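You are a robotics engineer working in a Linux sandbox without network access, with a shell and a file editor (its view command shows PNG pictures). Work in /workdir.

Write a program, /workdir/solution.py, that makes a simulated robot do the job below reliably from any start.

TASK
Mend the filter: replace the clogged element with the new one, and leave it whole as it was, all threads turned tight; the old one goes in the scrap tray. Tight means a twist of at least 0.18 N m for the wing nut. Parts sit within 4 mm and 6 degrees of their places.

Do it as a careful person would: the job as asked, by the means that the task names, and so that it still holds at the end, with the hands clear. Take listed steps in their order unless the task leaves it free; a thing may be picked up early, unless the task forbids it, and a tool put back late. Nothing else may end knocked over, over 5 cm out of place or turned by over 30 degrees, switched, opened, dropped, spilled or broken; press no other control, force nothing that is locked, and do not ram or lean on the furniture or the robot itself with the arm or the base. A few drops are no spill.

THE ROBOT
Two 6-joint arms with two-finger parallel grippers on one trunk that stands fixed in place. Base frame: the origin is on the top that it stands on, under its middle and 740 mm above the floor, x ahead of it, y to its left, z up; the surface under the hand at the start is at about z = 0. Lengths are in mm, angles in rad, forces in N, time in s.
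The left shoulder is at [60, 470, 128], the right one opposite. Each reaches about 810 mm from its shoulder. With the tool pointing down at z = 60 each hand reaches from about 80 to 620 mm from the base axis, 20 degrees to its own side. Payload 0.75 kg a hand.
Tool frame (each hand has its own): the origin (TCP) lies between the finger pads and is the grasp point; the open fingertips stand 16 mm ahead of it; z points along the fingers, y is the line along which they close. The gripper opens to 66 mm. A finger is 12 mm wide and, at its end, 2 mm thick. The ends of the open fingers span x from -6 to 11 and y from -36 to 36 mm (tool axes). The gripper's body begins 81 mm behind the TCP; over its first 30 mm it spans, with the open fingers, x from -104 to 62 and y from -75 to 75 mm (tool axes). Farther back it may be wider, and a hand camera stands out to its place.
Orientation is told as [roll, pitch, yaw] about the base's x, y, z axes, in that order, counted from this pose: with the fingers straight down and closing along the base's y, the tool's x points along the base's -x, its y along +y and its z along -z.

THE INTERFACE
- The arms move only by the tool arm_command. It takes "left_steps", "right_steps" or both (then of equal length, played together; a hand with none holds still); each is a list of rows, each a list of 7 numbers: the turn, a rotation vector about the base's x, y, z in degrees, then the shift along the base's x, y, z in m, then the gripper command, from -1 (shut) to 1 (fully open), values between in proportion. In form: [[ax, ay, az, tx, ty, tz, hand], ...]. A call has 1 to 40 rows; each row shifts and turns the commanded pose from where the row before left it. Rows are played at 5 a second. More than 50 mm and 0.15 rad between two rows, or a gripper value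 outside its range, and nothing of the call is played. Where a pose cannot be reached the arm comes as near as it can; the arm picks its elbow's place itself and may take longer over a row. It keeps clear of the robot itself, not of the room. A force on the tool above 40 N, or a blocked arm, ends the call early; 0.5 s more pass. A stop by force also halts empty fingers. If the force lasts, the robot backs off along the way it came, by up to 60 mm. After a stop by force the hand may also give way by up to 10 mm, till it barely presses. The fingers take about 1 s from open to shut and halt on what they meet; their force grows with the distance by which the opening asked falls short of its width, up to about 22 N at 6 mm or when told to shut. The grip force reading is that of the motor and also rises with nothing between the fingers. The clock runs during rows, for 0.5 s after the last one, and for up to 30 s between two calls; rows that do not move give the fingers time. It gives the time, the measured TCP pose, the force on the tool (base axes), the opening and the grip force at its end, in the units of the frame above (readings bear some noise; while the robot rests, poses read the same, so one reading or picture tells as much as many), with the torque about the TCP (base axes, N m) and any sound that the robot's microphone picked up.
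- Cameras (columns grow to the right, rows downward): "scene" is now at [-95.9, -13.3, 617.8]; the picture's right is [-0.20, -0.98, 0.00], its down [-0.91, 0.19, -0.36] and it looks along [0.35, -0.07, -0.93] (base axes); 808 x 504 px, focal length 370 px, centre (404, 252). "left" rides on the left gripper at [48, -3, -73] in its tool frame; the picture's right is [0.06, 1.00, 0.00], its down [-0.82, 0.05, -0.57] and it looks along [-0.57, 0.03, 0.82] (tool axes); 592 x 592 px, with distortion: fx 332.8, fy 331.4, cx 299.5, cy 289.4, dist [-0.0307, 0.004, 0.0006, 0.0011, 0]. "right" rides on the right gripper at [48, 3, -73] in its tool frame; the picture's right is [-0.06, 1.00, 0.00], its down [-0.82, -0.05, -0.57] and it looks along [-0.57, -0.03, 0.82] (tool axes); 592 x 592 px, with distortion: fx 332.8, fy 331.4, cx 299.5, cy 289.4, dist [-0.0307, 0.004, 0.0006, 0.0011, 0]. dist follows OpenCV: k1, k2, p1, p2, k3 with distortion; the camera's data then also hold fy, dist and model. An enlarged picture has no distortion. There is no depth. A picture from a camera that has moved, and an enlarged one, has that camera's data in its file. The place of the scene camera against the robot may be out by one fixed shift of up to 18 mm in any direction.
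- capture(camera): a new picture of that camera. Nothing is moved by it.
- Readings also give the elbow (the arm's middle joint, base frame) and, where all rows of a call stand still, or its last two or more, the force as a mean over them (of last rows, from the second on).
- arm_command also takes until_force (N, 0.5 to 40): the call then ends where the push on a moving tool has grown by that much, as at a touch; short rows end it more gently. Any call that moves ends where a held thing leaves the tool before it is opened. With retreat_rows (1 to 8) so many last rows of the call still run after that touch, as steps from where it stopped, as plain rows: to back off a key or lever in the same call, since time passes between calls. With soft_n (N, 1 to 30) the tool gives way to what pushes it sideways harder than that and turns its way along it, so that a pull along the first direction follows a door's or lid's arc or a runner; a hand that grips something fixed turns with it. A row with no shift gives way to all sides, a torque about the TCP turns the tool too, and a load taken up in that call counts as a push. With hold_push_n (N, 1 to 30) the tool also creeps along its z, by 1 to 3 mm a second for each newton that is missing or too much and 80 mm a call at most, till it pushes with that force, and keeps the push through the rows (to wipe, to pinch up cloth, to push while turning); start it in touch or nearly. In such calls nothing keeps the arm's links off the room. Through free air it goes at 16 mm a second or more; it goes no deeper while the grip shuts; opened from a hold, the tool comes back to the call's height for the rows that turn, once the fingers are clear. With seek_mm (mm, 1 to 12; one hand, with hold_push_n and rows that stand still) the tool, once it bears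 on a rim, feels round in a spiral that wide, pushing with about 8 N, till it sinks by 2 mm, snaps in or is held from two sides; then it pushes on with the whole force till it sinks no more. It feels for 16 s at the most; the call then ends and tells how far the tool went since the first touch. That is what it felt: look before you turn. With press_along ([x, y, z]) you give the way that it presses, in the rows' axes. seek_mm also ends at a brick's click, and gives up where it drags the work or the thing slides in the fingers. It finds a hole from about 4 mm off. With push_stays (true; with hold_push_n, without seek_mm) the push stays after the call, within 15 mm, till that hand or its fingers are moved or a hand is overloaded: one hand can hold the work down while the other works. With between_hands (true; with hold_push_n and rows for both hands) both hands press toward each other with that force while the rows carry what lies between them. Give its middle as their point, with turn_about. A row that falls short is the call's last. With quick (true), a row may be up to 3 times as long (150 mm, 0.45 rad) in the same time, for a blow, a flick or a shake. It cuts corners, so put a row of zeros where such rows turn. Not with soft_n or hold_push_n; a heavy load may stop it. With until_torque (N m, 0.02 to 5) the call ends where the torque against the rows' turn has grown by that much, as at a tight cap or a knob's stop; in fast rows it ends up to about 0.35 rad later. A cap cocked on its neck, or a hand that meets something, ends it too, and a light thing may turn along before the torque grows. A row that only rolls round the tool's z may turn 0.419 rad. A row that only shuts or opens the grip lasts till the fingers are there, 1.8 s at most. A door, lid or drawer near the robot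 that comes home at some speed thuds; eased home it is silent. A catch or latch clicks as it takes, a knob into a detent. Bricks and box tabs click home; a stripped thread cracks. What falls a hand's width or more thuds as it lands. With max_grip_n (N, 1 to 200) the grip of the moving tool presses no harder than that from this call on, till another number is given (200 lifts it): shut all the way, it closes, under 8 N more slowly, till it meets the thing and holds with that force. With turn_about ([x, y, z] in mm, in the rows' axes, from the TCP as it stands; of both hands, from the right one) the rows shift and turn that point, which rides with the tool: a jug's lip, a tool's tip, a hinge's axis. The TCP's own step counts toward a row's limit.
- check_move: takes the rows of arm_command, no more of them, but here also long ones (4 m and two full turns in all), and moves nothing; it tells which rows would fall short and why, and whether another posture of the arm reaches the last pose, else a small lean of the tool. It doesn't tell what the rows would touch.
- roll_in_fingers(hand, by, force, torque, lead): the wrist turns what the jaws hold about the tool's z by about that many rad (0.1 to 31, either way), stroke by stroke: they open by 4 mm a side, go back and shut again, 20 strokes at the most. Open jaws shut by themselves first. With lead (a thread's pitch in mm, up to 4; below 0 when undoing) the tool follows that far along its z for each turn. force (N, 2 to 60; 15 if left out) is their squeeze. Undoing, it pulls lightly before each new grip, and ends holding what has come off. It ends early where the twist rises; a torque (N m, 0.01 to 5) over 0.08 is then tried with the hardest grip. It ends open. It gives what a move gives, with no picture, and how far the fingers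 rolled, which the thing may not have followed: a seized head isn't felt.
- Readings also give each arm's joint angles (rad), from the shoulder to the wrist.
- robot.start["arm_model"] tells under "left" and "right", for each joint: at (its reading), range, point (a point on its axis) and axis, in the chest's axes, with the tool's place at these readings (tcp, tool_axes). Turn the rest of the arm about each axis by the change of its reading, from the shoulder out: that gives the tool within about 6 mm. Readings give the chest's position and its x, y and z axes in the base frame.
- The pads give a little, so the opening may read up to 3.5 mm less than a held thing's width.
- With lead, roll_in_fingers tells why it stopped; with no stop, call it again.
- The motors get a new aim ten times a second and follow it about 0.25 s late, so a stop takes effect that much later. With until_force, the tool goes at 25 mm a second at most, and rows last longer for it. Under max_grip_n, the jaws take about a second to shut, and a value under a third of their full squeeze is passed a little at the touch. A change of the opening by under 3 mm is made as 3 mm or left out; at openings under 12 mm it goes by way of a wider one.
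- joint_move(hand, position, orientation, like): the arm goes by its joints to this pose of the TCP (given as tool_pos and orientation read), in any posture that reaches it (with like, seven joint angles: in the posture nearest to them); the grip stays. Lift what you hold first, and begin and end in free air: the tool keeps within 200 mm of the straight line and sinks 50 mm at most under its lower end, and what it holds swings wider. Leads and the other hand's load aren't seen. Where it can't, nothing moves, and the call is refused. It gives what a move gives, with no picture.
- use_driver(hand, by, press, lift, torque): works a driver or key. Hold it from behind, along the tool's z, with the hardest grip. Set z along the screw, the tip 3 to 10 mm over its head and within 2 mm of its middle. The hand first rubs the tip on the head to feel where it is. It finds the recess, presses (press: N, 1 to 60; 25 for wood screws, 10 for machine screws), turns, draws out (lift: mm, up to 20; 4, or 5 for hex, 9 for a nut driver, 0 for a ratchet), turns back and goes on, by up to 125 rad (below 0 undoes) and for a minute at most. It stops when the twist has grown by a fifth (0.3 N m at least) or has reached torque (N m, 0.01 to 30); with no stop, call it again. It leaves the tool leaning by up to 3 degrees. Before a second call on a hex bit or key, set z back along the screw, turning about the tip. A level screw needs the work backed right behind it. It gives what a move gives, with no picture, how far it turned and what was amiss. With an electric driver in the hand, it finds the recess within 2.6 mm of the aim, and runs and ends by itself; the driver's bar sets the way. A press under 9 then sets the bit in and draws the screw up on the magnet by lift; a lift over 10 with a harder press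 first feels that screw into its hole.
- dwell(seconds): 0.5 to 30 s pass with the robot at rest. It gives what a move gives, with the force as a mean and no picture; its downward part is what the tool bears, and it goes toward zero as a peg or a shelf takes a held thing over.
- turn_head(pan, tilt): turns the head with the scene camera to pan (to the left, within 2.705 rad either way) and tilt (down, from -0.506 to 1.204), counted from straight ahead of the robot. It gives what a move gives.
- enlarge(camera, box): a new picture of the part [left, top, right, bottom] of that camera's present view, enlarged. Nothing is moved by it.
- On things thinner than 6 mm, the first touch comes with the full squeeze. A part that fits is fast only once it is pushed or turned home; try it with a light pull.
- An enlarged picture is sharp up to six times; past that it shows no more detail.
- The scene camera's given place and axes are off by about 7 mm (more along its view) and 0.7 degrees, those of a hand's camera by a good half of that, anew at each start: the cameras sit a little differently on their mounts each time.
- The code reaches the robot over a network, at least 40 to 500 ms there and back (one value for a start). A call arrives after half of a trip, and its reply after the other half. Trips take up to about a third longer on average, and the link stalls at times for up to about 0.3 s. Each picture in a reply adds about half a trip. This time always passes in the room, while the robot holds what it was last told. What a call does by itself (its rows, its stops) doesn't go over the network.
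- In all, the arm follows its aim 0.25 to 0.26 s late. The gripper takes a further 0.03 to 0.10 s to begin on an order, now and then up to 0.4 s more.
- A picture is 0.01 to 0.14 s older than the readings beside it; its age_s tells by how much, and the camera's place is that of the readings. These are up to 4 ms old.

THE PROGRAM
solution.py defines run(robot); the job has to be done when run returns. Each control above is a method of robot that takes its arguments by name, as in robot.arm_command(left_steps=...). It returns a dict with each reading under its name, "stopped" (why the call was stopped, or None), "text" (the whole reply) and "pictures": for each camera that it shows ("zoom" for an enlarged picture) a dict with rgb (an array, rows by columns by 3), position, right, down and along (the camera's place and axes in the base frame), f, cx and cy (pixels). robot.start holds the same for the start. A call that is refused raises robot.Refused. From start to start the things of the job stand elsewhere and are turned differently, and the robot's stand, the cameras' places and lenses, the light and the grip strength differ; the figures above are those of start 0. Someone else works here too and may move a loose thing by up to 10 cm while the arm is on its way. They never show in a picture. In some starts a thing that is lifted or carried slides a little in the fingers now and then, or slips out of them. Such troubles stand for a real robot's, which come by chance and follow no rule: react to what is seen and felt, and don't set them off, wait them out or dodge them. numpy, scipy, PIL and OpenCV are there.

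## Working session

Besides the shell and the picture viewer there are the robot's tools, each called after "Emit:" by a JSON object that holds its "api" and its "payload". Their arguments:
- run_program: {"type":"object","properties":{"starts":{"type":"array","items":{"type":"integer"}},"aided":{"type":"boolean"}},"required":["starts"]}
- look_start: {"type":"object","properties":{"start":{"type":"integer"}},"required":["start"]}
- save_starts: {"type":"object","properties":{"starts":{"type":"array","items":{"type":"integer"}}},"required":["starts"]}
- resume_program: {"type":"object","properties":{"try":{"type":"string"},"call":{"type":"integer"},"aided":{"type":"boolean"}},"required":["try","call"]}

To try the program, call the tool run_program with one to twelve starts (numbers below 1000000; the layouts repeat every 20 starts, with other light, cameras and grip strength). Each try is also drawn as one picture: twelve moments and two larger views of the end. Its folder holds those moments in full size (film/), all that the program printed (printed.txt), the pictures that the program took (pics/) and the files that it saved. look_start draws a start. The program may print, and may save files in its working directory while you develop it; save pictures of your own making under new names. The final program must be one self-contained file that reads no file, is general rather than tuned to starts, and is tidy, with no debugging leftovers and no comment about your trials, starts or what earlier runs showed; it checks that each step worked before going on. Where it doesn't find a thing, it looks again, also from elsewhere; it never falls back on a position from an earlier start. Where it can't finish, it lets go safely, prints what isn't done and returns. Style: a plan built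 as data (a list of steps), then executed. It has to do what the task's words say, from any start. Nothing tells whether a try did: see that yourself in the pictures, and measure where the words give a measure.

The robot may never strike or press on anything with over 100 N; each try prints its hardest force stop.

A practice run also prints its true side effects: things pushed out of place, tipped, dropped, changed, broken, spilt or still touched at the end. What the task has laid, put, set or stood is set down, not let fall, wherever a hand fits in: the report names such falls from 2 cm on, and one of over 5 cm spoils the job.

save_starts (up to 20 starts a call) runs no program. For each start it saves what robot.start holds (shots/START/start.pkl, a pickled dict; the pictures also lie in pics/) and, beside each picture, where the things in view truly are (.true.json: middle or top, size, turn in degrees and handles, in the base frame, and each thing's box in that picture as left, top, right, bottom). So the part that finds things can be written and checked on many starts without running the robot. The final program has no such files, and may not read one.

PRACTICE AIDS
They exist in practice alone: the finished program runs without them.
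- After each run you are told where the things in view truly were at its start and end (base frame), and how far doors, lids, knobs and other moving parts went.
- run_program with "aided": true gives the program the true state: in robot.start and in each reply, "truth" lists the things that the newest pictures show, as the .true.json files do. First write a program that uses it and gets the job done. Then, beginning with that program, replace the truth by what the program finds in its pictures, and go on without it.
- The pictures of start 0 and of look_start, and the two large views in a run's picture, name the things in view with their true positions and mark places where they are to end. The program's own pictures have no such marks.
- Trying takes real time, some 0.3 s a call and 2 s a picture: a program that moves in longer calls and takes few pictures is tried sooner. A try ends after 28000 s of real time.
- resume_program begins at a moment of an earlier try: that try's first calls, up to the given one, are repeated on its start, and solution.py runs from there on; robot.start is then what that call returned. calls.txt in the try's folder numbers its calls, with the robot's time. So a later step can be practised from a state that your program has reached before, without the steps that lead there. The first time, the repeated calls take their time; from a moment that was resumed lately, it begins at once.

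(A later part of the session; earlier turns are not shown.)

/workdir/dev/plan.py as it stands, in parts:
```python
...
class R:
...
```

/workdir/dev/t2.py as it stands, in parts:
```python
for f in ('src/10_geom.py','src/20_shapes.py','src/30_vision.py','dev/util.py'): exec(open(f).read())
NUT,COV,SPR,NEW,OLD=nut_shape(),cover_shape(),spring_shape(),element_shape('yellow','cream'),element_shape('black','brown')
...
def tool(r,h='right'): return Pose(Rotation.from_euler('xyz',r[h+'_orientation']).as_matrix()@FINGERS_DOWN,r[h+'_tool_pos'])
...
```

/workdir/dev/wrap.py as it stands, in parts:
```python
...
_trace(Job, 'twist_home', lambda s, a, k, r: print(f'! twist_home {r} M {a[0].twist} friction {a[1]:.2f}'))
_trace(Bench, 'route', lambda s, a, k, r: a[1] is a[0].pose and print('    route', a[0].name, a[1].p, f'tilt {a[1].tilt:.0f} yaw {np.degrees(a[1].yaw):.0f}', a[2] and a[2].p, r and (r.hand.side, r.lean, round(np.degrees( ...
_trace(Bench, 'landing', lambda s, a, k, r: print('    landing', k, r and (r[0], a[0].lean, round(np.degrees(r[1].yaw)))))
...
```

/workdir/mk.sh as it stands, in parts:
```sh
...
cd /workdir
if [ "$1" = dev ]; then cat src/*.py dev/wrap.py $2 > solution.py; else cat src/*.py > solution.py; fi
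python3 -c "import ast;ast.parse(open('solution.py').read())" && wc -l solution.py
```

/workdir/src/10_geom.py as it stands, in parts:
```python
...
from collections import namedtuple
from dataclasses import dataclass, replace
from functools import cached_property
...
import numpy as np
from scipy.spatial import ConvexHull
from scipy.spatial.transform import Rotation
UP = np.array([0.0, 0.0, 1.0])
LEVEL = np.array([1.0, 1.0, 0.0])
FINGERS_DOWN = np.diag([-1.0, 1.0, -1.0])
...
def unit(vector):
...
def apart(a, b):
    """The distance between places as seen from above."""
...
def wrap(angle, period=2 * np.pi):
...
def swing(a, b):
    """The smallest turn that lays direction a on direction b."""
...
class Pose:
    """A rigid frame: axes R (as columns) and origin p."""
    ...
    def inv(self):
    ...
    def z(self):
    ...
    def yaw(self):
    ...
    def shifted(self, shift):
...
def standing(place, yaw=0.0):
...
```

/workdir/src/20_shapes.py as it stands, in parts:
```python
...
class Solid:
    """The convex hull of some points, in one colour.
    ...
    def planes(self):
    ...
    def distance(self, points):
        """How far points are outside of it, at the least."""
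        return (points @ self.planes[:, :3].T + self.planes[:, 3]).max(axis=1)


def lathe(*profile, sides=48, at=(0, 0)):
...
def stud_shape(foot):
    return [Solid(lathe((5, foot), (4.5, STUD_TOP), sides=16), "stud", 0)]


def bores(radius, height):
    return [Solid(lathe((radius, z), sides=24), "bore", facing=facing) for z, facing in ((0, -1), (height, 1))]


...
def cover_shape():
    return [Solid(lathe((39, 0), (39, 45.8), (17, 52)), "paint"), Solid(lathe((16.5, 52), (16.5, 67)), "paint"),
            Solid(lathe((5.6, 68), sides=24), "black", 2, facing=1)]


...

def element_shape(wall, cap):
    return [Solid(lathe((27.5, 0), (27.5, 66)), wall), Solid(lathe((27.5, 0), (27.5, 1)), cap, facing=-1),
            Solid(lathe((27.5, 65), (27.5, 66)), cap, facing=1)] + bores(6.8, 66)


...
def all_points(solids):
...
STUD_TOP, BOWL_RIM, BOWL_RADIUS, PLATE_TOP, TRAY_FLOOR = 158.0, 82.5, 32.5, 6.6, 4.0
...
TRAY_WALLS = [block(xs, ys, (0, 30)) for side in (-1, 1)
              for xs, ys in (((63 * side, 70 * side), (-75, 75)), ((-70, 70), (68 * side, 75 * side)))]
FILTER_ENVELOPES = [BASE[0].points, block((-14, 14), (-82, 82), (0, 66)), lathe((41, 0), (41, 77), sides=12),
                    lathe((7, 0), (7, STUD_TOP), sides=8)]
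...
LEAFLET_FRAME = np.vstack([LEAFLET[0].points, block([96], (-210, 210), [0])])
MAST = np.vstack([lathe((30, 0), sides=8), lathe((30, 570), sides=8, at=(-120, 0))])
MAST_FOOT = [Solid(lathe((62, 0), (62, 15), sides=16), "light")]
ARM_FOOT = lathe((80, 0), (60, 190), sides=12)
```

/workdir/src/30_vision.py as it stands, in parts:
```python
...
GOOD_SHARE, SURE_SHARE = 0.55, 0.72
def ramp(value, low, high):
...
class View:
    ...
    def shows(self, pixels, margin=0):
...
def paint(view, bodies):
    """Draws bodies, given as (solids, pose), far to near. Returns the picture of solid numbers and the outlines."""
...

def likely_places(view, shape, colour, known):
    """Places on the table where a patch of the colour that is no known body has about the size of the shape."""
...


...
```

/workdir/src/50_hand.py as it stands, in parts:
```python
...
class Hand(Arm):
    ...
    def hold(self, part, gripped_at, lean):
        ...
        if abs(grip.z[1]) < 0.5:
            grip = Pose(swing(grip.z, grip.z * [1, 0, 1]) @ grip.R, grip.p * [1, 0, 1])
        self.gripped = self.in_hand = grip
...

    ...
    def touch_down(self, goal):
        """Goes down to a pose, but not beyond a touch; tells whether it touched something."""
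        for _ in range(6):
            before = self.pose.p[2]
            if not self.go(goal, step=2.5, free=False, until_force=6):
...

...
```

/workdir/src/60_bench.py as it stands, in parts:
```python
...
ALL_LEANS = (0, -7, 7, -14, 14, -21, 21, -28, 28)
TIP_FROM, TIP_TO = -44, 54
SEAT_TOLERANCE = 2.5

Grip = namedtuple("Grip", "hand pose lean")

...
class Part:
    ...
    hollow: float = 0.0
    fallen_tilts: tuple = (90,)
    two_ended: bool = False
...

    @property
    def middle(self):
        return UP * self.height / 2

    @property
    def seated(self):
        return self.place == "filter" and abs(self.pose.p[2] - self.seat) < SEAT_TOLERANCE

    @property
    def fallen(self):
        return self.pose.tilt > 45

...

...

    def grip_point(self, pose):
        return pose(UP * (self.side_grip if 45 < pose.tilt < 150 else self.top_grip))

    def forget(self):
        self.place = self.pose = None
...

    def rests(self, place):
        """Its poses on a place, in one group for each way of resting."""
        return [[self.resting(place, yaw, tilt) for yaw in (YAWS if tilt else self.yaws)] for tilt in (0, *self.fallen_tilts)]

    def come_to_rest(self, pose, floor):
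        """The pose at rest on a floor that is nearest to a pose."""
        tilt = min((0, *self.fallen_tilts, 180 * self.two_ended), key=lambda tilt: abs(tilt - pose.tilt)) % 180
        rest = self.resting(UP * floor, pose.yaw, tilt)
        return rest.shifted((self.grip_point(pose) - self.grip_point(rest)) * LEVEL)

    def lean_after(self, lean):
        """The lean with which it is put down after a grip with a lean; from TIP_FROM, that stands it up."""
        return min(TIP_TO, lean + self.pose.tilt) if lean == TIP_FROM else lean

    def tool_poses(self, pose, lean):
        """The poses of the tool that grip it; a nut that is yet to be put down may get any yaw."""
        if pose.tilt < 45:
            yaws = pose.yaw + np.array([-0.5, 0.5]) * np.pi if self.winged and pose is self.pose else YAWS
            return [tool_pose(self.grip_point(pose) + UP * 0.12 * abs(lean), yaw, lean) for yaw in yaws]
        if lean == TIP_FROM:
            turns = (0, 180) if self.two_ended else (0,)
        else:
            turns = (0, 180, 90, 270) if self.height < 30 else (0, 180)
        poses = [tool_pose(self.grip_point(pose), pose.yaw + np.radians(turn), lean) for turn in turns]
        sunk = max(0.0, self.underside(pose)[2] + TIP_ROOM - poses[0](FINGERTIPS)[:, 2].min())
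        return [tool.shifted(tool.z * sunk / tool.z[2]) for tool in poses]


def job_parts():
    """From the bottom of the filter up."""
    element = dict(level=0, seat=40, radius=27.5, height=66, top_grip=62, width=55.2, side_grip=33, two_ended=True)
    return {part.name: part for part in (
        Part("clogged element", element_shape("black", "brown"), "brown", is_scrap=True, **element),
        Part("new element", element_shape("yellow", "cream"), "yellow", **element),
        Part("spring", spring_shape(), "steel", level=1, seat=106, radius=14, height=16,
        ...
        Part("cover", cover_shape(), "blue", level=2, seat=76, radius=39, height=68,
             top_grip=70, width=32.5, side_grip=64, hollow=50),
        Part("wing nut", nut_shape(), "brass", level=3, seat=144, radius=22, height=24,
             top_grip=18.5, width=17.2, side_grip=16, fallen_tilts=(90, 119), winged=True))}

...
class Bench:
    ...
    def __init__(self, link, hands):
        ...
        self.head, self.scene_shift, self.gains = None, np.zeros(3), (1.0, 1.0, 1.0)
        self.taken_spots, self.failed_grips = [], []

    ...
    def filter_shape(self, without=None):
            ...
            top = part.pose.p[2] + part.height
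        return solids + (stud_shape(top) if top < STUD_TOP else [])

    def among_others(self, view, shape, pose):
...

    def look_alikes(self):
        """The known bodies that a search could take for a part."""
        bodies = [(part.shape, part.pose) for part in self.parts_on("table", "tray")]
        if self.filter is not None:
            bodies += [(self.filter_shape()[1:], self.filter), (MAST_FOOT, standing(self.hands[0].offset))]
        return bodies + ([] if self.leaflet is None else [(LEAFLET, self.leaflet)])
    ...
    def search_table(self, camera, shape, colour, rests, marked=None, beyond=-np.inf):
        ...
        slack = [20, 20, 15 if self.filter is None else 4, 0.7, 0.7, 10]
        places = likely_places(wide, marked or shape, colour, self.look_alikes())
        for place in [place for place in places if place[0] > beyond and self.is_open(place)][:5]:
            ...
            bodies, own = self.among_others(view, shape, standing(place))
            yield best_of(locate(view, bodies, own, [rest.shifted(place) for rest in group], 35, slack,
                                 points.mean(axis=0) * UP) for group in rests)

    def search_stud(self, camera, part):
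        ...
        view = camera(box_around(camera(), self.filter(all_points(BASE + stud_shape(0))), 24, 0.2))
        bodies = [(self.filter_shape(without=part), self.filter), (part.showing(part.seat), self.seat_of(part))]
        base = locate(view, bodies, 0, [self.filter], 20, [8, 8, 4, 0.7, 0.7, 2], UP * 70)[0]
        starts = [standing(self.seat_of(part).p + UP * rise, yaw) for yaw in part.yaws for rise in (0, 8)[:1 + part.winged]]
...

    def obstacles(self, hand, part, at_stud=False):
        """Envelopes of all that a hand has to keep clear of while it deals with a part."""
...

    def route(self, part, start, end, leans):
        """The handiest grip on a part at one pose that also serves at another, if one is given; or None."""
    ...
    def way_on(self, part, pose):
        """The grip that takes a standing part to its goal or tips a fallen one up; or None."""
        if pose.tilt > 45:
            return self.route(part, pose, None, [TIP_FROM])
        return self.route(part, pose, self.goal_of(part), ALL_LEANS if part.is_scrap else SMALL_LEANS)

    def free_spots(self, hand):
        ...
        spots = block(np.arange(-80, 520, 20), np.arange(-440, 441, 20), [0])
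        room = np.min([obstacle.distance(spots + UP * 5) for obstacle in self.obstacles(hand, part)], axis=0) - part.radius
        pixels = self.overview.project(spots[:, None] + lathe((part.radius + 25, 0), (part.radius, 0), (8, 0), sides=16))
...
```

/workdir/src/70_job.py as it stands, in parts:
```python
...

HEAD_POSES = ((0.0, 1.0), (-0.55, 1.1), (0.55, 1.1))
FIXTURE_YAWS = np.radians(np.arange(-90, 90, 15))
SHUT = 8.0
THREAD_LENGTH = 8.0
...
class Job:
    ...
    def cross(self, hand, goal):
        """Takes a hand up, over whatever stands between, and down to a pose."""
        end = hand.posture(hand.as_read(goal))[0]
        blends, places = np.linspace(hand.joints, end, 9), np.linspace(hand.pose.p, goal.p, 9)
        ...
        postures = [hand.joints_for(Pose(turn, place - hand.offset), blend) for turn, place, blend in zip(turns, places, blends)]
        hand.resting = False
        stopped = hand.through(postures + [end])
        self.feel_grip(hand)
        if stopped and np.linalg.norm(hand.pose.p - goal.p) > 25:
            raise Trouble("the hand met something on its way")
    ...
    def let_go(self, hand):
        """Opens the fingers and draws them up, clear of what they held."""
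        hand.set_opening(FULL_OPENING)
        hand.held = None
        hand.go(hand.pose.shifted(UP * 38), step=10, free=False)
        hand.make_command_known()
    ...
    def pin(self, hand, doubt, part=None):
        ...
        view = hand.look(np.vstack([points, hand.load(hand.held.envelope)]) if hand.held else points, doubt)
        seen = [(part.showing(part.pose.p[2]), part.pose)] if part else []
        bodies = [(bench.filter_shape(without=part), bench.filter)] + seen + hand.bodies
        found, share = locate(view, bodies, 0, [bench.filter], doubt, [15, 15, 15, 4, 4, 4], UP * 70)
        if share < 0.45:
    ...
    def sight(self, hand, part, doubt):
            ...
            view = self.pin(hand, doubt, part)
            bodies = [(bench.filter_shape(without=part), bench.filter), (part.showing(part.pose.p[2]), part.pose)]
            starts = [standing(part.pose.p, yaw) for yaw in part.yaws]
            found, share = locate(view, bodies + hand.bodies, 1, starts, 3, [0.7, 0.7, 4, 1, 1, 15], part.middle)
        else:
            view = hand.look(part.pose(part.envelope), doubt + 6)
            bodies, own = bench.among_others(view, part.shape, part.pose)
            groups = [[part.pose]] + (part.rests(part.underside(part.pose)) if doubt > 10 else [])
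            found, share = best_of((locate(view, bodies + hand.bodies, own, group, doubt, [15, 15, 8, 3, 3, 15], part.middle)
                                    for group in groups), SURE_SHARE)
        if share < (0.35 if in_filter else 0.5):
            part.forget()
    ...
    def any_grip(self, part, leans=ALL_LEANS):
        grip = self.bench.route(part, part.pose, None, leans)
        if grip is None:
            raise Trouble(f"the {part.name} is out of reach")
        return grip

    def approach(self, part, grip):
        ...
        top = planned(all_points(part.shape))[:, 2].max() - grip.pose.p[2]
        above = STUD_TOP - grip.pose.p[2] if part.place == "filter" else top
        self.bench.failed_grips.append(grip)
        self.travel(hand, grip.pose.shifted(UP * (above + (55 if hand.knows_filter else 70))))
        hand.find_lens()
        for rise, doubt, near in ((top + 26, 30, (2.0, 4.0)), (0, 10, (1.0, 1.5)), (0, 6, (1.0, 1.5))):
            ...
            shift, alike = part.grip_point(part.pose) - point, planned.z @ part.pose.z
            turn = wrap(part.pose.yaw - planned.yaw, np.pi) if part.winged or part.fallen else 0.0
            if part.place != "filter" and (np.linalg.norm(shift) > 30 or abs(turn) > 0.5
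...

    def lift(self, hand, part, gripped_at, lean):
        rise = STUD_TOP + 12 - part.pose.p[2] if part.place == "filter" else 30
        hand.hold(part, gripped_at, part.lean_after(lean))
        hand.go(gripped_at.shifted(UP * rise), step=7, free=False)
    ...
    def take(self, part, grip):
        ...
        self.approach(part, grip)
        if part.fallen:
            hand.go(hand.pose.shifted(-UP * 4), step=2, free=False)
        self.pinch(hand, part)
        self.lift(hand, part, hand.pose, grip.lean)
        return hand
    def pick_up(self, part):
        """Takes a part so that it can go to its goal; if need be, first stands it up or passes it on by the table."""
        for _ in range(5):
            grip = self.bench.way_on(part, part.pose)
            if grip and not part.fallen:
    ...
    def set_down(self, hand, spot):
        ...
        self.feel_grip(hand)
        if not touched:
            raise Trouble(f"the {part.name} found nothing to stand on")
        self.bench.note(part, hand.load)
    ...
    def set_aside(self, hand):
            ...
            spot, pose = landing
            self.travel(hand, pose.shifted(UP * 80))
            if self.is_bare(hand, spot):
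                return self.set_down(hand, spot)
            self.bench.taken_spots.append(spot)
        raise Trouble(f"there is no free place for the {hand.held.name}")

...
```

```bash
cd /workdir && rm -rf /tmp/src_bak3 && cp -r src /tmp/src_bak3 && python3 - <<'E'
import re
def sub(f, a, b, n=1):
    s=open(f).read(); assert s.count(a)>=1, (f,a); assert n==0 or s.count(a)==n, (f,a,s.count(a)); open(f,'w').write(s.replace(a,b))
S='src/20_shapes.py'
sub(S,'''    return [Solid(lathe((5, foot), (4.5, STUD_TOP), sides=16), "stud", 0)]''','''    return [Solid(lathe((5, foot), (4.5, STUD_TOP), sides=16), "stud", 0)] if foot < STUD_TOP else []''')
sub(S,'''def bores(radius, height):
    return [Solid(lathe((radius, z), sides=24), "bore", facing=facing) for z, facing in ((0, -1), (height, 1))]''','''def bores(radius, height, colour="bore"):
    return [Solid(lathe((radius, z), sides=24), colour, facing=facing) for z, facing in ((0, -1), (height, 1))]''')
sub(S,'''            Solid(lathe((5.6, 68), sides=24), "black", 2, facing=1)]''','''            Solid(lathe((5.6, 68), sides=24), "black", 2, facing=1), Solid(lathe((33.5, 0)), "bore", 0.5, facing=-1)]''')
sub(S,'''def element_shape(wall, cap):''','''def element_shape(wall, cap, bore):''')
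sub(S,'''cap, facing=1)] + bores(6.8, 66)''','''cap, facing=1)] + bores(6.8, 66, bore)''')
V='src/30_vision.py'
sub(V,'''def likely_places(''','''def open_share(view, bodies, own):
    """How much of body number own the picture shows."""
    labels, drawn = paint(view, bodies)
    solids, pose = bodies[own]
    shown = np.isin(labels, [label for label, entry in enumerate(drawn) if entry[0] == own])
    return shown.sum() / picture_area(view, pose(all_points(solids)))


def likely_places(''')
H='src/50_hand.py'
sub(H,'''    @property
    def outline(self):
        """Points on the hand and on what it holds, in the tool's frame."""
        return np.vstack([HAND_POINTS, self.in_hand(self.held.envelope)]) if self.held else HAND_POINTS

''','''    def outline(self, pose, loaded=True):
        """Points on the hand, on the forearm and on what is held, with the tool at a pose."""
        wrist = pose([0, 0, -200])
        forearm = wrist - UP * 45 + np.outer((50, 100), unit((self.shoulder - wrist) * LEVEL))
        load = [pose(self.in_hand(self.held.envelope))] if self.held and loaded else []
        return np.vstack([pose(HAND_POINTS), forearm] + load)

''')
sub(H,'''            grip = Pose(swing(grip.z, grip.z * [1, 0, 1]) @ grip.R, grip.p * [1, 0, 1])''','''            grip = Pose(swing(grip.z, grip.z * [1, 0, 1]) @ grip.R, grip.p * [1, part.capsized, 1])''')
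B='src/60_bench.py'
s=open(B).read()
a=s.index('    def grip_point(self, pose):'); b=s.index('    def forget(self):')
s=s[:a]+'''    def grip_point(self, pose):
        return pose(UP * (self.top_grip if pose.tilt < 45 else self.side_grip if pose.tilt < CAPSIZED else -2))

'''+s[b:]
a=s.index('    def rests(self, place):'); b=s.index('def job_parts():')
s=s[:a]+'''    def rests(self, place):
        """Its poses on a place, in one group for each way of resting."""
        return [[self.resting(place, yaw, tilt) for yaw in (YAWS if tilt % 180 else self.yaws)] for tilt in self.rest_tilts]

    def come_to_rest(self, pose, floor):
        """The pose at rest on a floor that is nearest to a pose."""
        if self.two_ended and pose.tilt > 135:
            pose = pose @ Pose(FINGERS_DOWN, UP * self.height)
        rest = self.resting(UP * floor, pose.yaw, min(self.rest_tilts, key=lambda tilt: abs(tilt - pose.tilt)))
        return rest.shifted((self.grip_point(pose) - self.grip_point(rest)) * LEVEL)

    def tool_poses(self, pose, lean):
        """The poses of the tool that grip it; a nut that is yet to be put down may get any yaw."""
        point = self.grip_point(pose)
        if pose.tilt < 45:
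            yaws = pose.yaw + np.array([-0.5, 0.5]) * np.pi if self.winged and pose is self.pose else YAWS
            return [tool_pose(point + UP * 0.12 * abs(lean), yaw, lean) for yaw in yaws]
        if pose.tilt > CAPSIZED:
            tools = [tool_pose(point, pose.yaw + yaw, lean) for yaw in YAWS]
            return [tool.shifted(tool.R[:, 1] * side * (self.radius - 2.5)) for tool in tools for side in (-1, 1)
                    if abs(tool.R[:, 1] @ pose.z) < 0.05 and tool.z @ pose.z > 0.7]
        if lean == TIP_FROM:
            turns = (0, 180) if self.two_ended else (0,)
        else:
            turns = (0, 180, 90, 270) if self.small else (0, 180)
        tools = [tool_pose(point, pose.yaw + np.radians(turn), lean) for turn in turns]
        sunk = max(0.0, self.underside(pose)[2] + TIP_ROOM - tools[0](FINGERTIPS)[:, 2].min())
        return [tool.shifted(tool.z * sunk / tool.z[2]) for tool in tools]


'''+s[b:]
open(B,'w').write(s)
sub(B,'TIP_FROM, TIP_TO = -44, 54\n','TIP_FROM, TIP_TO = -44, 54\nCAPSIZED = 127\n')
sub(B,'''Grip = namedtuple("Grip", "hand pose lean")''','''Grip = namedtuple("Grip", "hand pose last_lean")''')
sub(B,'''    fallen_tilts: tuple = (90,)''','''    rest_tilts: tuple = (0, 90)''')
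sub(B,'''    @property
    def yaws(self):''','''    @property
    def capsized(self):
        return self.pose.tilt > CAPSIZED

    @property
    def small(self):
        return self.height < 30

    @property
    def yaws(self):''')
sub(B,'element_shape("black", "brown")','element_shape("black", "brown", "black")')
sub(B,'element_shape("yellow", "cream")','element_shape("yellow", "cream", "bore")')
sub(B,'side_grip=64, hollow=50),','side_grip=64, hollow=50, rest_tilts=(0, 90, 135, 180)),')
sub(B,'fallen_tilts=(90, 119)','rest_tilts=(0, 90, 119)')
sub(B,'''        return solids + (stud_shape(top) if top < STUD_TOP else [])
''','''        return solids + stud_shape(top)

    def with_filter(self, part, pose):
        """Three bodies: the filter, a part on its stud, and the stud's end."""
        return [(self.filter_shape(without=part), self.filter), (part.showing(pose.p[2]), pose),
                (stud_shape(pose.p[2] + part.height), self.filter)]
''')
sub(B,'''    def look_alikes(self):
        """The known bodies that a search could take for a part."""''','''    def look_alikes(self, colour):
        """The known bodies that a search for a colour could take for a part."""''')
sub(B,'''            bodies += [(self.filter_shape()[1:], self.filter), (MAST_FOOT''','''            bodies += [(self.filter_shape()[colour != "brown":], self.filter), (MAST_FOOT''')
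sub(B,'colour, self.look_alikes())','colour, self.look_alikes(colour))')
sub(B,'''            yield best_of(locate(view, bodies, own, [rest.shifted(place) for rest in group], 35, slack,
                                 points.mean(axis=0) * UP) for group in rests)
''','''            pose, share = best_of(locate(view, bodies, own, [rest.shifted(place) for rest in group], 35, slack,
                                         points.mean(axis=0) * UP) for group in rests)
            bodies[own] = (shape, pose)
            yield pose, share * ramp(open_share(view, bodies, own), 0.15, 0.5)
''')
sub(B,'''        bodies = [(self.filter_shape(without=part), self.filter), (part.showing(part.seat), self.seat_of(part))]
''','''        bodies = self.with_filter(part, self.seat_of(part))
''')
s=open(B).read()
a=s.index('    def obstacles(self, hand'); b=s.index('    def route(self')
s=s[:a]+'''    def tall_obstacles(self, hand):
        clouds = [MAST + hand.offset, ARM_FOOT + hand.shoulder * LEVEL + hand.offset]
        return [Solid(cloud) for cloud in clouds + ([] if self.leaflet is None else [self.leaflet(LEAFLET_FRAME)])]

    def obstacles(self, hand, part, at_stud=False):
        """Envelopes of all that a hand has to keep clear of while it deals with a part."""
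        clouds = [self.filter(cloud) for cloud in FILTER_ENVELOPES] + [self.tray(wall) for wall in TRAY_WALLS]
        clouds += [other.pose(other.envelope) for other in self.parts_on("table", "tray", "filter", without=part)
                   if not (at_stud and other.place == "filter")]
        return [Solid(cloud) for cloud in clouds] + self.tall_obstacles(hand)

    def crossing(self, hand, goal):
        """Postures that take a hand to a pose, over the filter and what is on the table and around what is taller."""
        shares, obstacles, ways = np.linspace(0, 1, 13)[:, None], self.tall_obstacles(hand), []
        blends = hand.joints + shares * (hand.posture(hand.as_read(goal))[0] - hand.joints)
        turns = [hand.forward(blend)[0].R for blend in blends]
        for bulge in BULGES:
            places = hand.pose.p + shares * (goal.p - hand.pose.p) + np.sin(np.pi * shares) * bulge
            points = np.array([hand.outline(Pose(turn, place)) for turn, place in zip(turns, places)])
            lack = (np.where(apart(points, self.filter.p) < 90, STUD_TOP + 20, 90) - points[..., 2]).max(axis=1)
            rises = maximum_filter1d(lack + places[:, 2], 3).clip(places[:, 2])[:, None] * UP - places * UP
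            room = room_among(obstacles, points + rises[:, None]).min(axis=1)
            ways.append((np.linalg.norm(bulge) + np.sum(np.maximum(0, 25 - room) ** 2), places + rises))
            if ways[0][0] == 0:
                break
        for _, places in sorted(ways, key=lambda way: way[0]):
            with suppress(Trouble):
                return [hand.joints_for(Pose(turn, place - hand.offset), blend)
                        for turn, place, blend in zip(turns, places, blends)] + [blends[-1]]
        raise Trouble("the arm does not reach so far")

    def handiest(self, hand, part, poses):
        """Of poses of the tool at one place, the one with most room for hand and arm: (cost, pose), or None."""
        if not poses or hand.reach_to(poses[0].p) > 580 + 4 * (180 - poses[0].tilt):
            return None
        at_stud = self.is_on_stud(poses[0].p)
        lift = UP * (STUD_TOP + 14 - part.seat if at_stud else 80)
        obstacles, best = self.obstacles(hand, part, at_stud), (np.inf, None)
        for pose in poses:
            points = hand.outline(pose, loaded=False)
            room = room_among(obstacles, points)
            cost = max(0.0, 30 - room[pose.inv(points)[:, 2] < -20].min()) ** 2 / 15
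            cost += 50 * (part.place != "hand" and abs(pose.R[:, 1] @ part.pose.z) > 0.7)
            cost += 25 * sum(grip.hand is hand and apart(grip.pose.p, pose.p) < 30 and abs(wrap(grip.pose.yaw - pose.yaw)) < 0.6
                             for grip in self.failed_grips)
            if min(room.min(), points[:, 2].min()) < 2 or cost >= best[0]:
                continue
            for goal in (pose.shifted(lift), pose):
                joints, reached = hand.posture(hand.as_read(goal))
                cost += abs(joints[5]) + 30 * max(0.0, 0.8 - joints[2]) if reached else np.inf
            if cost < best[0]:
                best = (cost, pose)
        return best if best[1] else None

'''+s[b:]
open(B,'w').write(s)
sub(B,'''        """The grip that takes a standing part to its goal or tips a fallen one up; or None."""
        if pose.tilt > 45:
            return self.route(part, pose, None, [TIP_FROM])
        return self.route(part, pose, self.goal_of(part), ALL_LEANS if part.is_scrap else SMALL_LEANS)
''','''        """The grip that takes a standing part to its goal, or tips a fallen one up or a capsized one on its side."""
        if pose.tilt < 45:
            return self.route(part, pose, self.goal_of(part), ALL_LEANS if part.is_scrap else SMALL_LEANS)
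        lean = TIP_FROM if pose.tilt < CAPSIZED else TIP_TO + 90 - pose.tilt
        grip = self.route(part, pose, None, [lean])
        return grip and grip._replace(last_lean=min(TIP_TO, lean + pose.tilt))
''')
sub(B,'''        room = np.min([obstacle.distance(spots + UP * 5) for obstacle in self.obstacles(hand, part)], axis=0) - part.radius''','''        room = room_among(self.obstacles(hand, part), spots + UP * 5) - part.radius''')
sub(B,'''Grip = namedtuple''','''BULGES = np.vstack([np.zeros(3), lathe((40, 0), (80, 0), (130, 0), sides=8), UP * 70, UP * 140])

Grip = namedtuple''')
sub(B,'SEAT_TOLERANCE = 2.5\n\nBULGES','SEAT_TOLERANCE = 2.5\nBULGES')
sub(S,'''        return (points @ self.planes[:, :3].T + self.planes[:, 3]).max(axis=1)

''','''        return (points @ self.planes[:, :3].T + self.planes[:, 3]).max(axis=-1)


def room_among(solids, points):
    return np.min([solid.distance(points) for solid in solids], axis=0)

''')
G='src/10_geom.py'
sub(G,'from dataclasses','from contextlib import suppress\nfrom dataclasses')
sub(G,'from scipy.spatial import ConvexHull','from scipy.ndimage import maximum_filter1d\nfrom scipy.spatial import ConvexHull')
J='src/70_job.py'
s=open(J).read()
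a=s.index('        end = hand.posture(hand.as_read(goal))[0]'); b=s.index('        self.feel_grip(hand)\n        if stopped and')
s=s[:a]+'''        hand.resting = False
        stopped = hand.through(self.bench.crossing(hand, goal))
'''+s[b:]
open(J,'w').write(s)
sub(J,'(0.55, 1.1))','(0.55, 1.1), (-1.5, 1.05), (1.5, 1.05))')
sub(J,'SHUT = 8.0','SHUT = 2.0')
sub(J,'''"""Opens the fingers and draws them up, clear of what they held."""''','''"""Opens the fingers and draws them back, clear of what they held."""''')
sub(J,'hand.go(hand.pose.shifted(UP * 38), step=10, free=False)','hand.go(hand.pose.shifted(hand.pose.z * -38), step=10, free=False)')
sub(J,'''        seen = [(part.showing(part.pose.p[2]), part.pose)] if part else []
        bodies = [(bench.filter_shape(without=part), bench.filter)] + seen + hand.bodies
        found, share = locate(view, bodies, 0,''','''        bodies = bench.with_filter(part, part.pose) if part else [(bench.filter_shape(), bench.filter)]
        found, share = locate(view, bodies + hand.bodies, 0,''')
sub(J,'''            bodies = [(bench.filter_shape(without=part), bench.filter), (part.showing(part.pose.p[2]), part.pose)]
            starts = [standing(part.pose.p, yaw) for yaw in part.yaws]
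            found, share = locate(view, bodies + hand.bodies, 1, starts, 3, [0.7, 0.7, 4, 1, 1, 15], part.middle)
''','''            starts = [standing(part.pose.p, yaw) for yaw in part.yaws]
            found, share = locate(view, bench.with_filter(part, part.pose) + hand.bodies, 1, starts, 3,
                                  [0.7, 0.7, 4, 1, 1, 15], part.middle)
''')
sub(J,'''            groups = [[part.pose]] + (part.rests(part.underside(part.pose)) if doubt > 10 else [])
            found, share = best_of((locate(view, bodies + hand.bodies, own, group, doubt, [15, 15, 8, 3, 3, 15], part.middle)
                                    for group in groups), SURE_SHARE)
''','''            place = part.underside(part.pose)
            finds = (locate(view, bodies + hand.bodies, own, group, doubt, [15, 15, 8, 3, 3, 15], part.middle)
                     for group in [[part.pose]] + (part.rests(place) if doubt > 10 else []))
            found, share = best_of(((pose, share * ramp(abs(part.underside(pose)[2] - place[2]), 36, 14))
                                    for pose, share in finds), SURE_SHARE)
''')
sub(J,'''        if grip is None:
            raise Trouble(f"the {part.name} is out of reach")''','''        if grip is None:
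            part.forget()
            raise Trouble(f"the {part.name} is out of reach")''')
sub(J,'''        above = STUD_TOP - grip.pose.p[2] if part.place == "filter" else top
        self.bench.failed_grips.append(grip)
        self.travel(hand, grip.pose.shifted(UP * (above + (55 if hand.knows_filter else 70))))
''','''        above = (STUD_TOP - grip.pose.p[2] if part.place == "filter" else top) + (55 if hand.knows_filter else 70)
        back = grip.pose.z * LEVEL * (-1.5 if grip.pose.R[2, 0] < 0 else 0)
        self.bench.failed_grips.append(grip)
        self.travel(hand, grip.pose.shifted((UP + back) * above))
''')
sub(J,'''            turn = wrap(part.pose.yaw - planned.yaw, np.pi) if part.winged or part.fallen else 0.0''','''            turn = wrap(part.pose.yaw - planned.yaw, np.pi) if part.winged or abs(planned.z[2]) < 0.9 else 0.0''')
sub(J,'''    def lift(self, hand, part, gripped_at, lean):''','''    def lift(self, hand, part, gripped_at, last_lean):''')
sub(J,'hand.hold(part, gripped_at, part.lean_after(lean))','hand.hold(part, gripped_at, last_lean)')
sub(J,'''        if part.fallen:
            hand.go(''','''        if part.fallen and part.small:
            hand.go(''')
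sub(J,'hand.pose, grip.lean)','hand.pose, grip.last_lean)')
sub(J,'for _ in range(5):\n            grip = self.bench.way_on','for _ in range(6):\n            grip = self.bench.way_on')
sub(J,'''        if not touched:
            raise Trouble(f"the {part.name} found nothing to stand on")''','''        if not touched or hand.pose.p[2] > pose.p[2] + 12:
            raise Trouble(f"the {part.name} did not come down on its place")''')
sub(J,'''            self.travel(hand, pose.shifted(UP * 80))
            if self.is_bare(hand, spot):
                return self.set_down(hand, spot)
            self.bench.taken_spots.append(spot)
''','''            self.bench.bad_spots.append(spot)
            self.travel(hand, pose.shifted(UP * 80))
            if self.is_bare(hand, spot):
                self.set_down(hand, spot)
                self.bench.bad_spots.pop()
                return
''')
sub(B,'taken_spots','bad_spots',0)
sub('dev/wrap.py','taken_spots','bad_spots',0)
sub('dev/wrap.py','r.hand.side, r.lean','r.hand.side, r.last_lean')
E
grep -n "\.lean\b" src/*.py dev/plan.py /tmp/p1.py | head -20; cat dev/plan.py; cat /tmp/p1.py
```

```text
src/50_hand.py:33:        self.held, self.gripped, self.in_hand, self.lean = None, None, None, 0
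src/50_hand.py:76:        self.held, self.lean, part.place = part, lean, "hand"
src/50_hand.py:98:        pose = tool_pose(np.zeros(3), yaw, self.lean)
src/70_job.py:218:        best = self.bench.handiest(hand, part, part.tool_poses(self.bench.goal_of(part), hand.lean))
src/70_job.py:232:        if hand.lean in ALL_LEANS:
dev/plan.py:21:    h.hold(part,grip.pose,part.lean_after(grip.lean))
dev/plan.py:26:    out.append(f'{h.side[0]}{grip.lean}c{b.handiest(h,part,[L[1]])[0]:.0f}>{tag}({L[0][0]:.0f},{L[0][1]:.0f})t{part.pose.tilt:.0f}'); return True
dev/plan.py:31:        if g and not part.fallen: out.append(f'{g.hand.side[0]}{g.lean}'); return True
exec(open('/workdir/dev/env.py').read())
import time
class R:
    Refused=Exception
    def __init__(s,k): s.start=pickle.load(open(f'/workdir/shots/{k}/start.pkl','rb'))
S0=pickle.load(open('/workdir/runs/017_start5/snaps.pkl','rb'))
def mock(k):
    job=Job(R(k)); b=job.bench
    T={}
    for f in glob.glob(f'/workdir/shots/{k}/pics/*.true.json'):
        for t in json.load(open(f))['things']: T[t['name']]=t
    c=T['filter cover']; b.filter=standing(np.r_[c['centre'][:2],0],np.radians(c['yaw']+90))
    t=T.get('scrap tray',{'top':[c['centre'][0],c['centre'][1]+270],'yaw':-90}); b.tray=standing(np.r_[t.get('top',t.get('centre'))[:2],0],np.radians(t['yaw']+90))
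    l=T['diesel filter leaflet']; b.leaflet=standing(np.r_[l['centre'][:2],0],np.radians(l['yaw']+90))
    for n in ("clogged element","spring","cover","wing nut"): b.note(b.parts[n],b.seat_of(b.parts[n]))
    b.note(b.parts['new element'],standing(np.r_[T['new element']['centre'][:2],0]))
    v=View.__new__(View); v.__dict__.update(S0['overview']); v.camera=Pose(*v.camera); v.rgb=np.ones(v.rgb.shape,np.float32)*TABLE_GREEN.astype(np.float32); b.overview=v
    return job
def aside(job,part,grip,out):
    b=job.bench; h=grip.hand
    h.hold(part,grip.pose,part.lean_after(grip.lean))
    L=b.landing(h,True); tag=''
    if L is None: L=b.landing(h,False); tag='!'
    if L is None: out.append('NOLANDING'); h.held=None; return False
    b.note(part,L[1]@h.in_hand); h.held=None
    out.append(f'{h.side[0]}{grip.lean}c{b.handiest(h,part,[L[1]])[0]:.0f}>{tag}({L[0][0]:.0f},{L[0][1]:.0f})t{part.pose.tilt:.0f}'); return True
def pick(job,part,out):
    b=job.bench
    for _ in range(5):
        g=b.way_on(part,part.pose)
        if g and not part.fallen: out.append(f'{g.hand.side[0]}{g.lean}'); return True
        g=g or b.route(part,part.pose,None,ALL_LEANS)
        if not g: out.append('NOGRIP'); return False
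        if not aside(job,part,g,out): return False
    out.append('LOOP'); return False
if __name__=='__main__' and len(sys.argv)==1:
  for k in range(20):
    t0=time.time(); job=mock(k); b=job.bench; out=[]
    for n in ('wing nut','cover','spring'):
        p=b.parts[n]; g=b.route(p,p.pose,None,ALL_LEANS); out.append('|'+n[:3]); aside(job,p,g,out)
    for n in ('clogged element','new element','spring','cover','wing nut'):
        p=b.parts[n]; out.append('|'+n[:3]); pick(job,p,out); b.note(p,b.goal_of(p))
    print(k,b.filter.p[:2],' '.join(out),f'{time.time()-t0:.1f}s')
import sys; sys.argv.append('x')
exec(open('/workdir/dev/plan.py').read())
rng=np.random.default_rng(0); bad=0; N=0
for k in (0,2,4,6,7,10,13,14):
  for rep in range(12):
    t0=time.time(); job=mock(k); b=job.bench; out=[]
    name=['wing nut','spring','wing nut','new element','cover','spring'][rep%6]
    for n in {'wing nut':(),'cover':('wing nut',),'spring':('wing nut','cover'),'new element':('wing nut','cover','spring')}[name]:
        p=b.parts[n]; aside(job,p,b.route(p,p.pose,None,ALL_LEANS),[])
    b.note(b.parts['clogged element'],b.goal_of(b.parts['clogged element']))
    if name!='new element': b.note(b.parts['new element'],b.seat_of(b.parts['new element']))
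    p=b.parts[name]; p.forget()
    while True:
        a=rng.uniform(0,7); place=b.filter.p+rng.uniform(60,220)*np.array([np.cos(a),np.sin(a),0])
        if min(o.distance(place[None]+UP*10)[0] for o in b.obstacles(job.hands[0],p))>p.radius and apart(place,0)>80: break
    b.note(p,p.resting(place,rng.uniform(0,7),p.fallen_tilts[-1])); d=f'{name} at {(place-b.filter.p)[:2].round()} {p.place} yaw {np.degrees(p.pose.yaw):.0f}'
    ok=pick(job,p,out); bad+=not ok; N+=1
    print(k,d,' '.join(out),f'{time.time()-t0:.1f}s')
print(bad,N)
```

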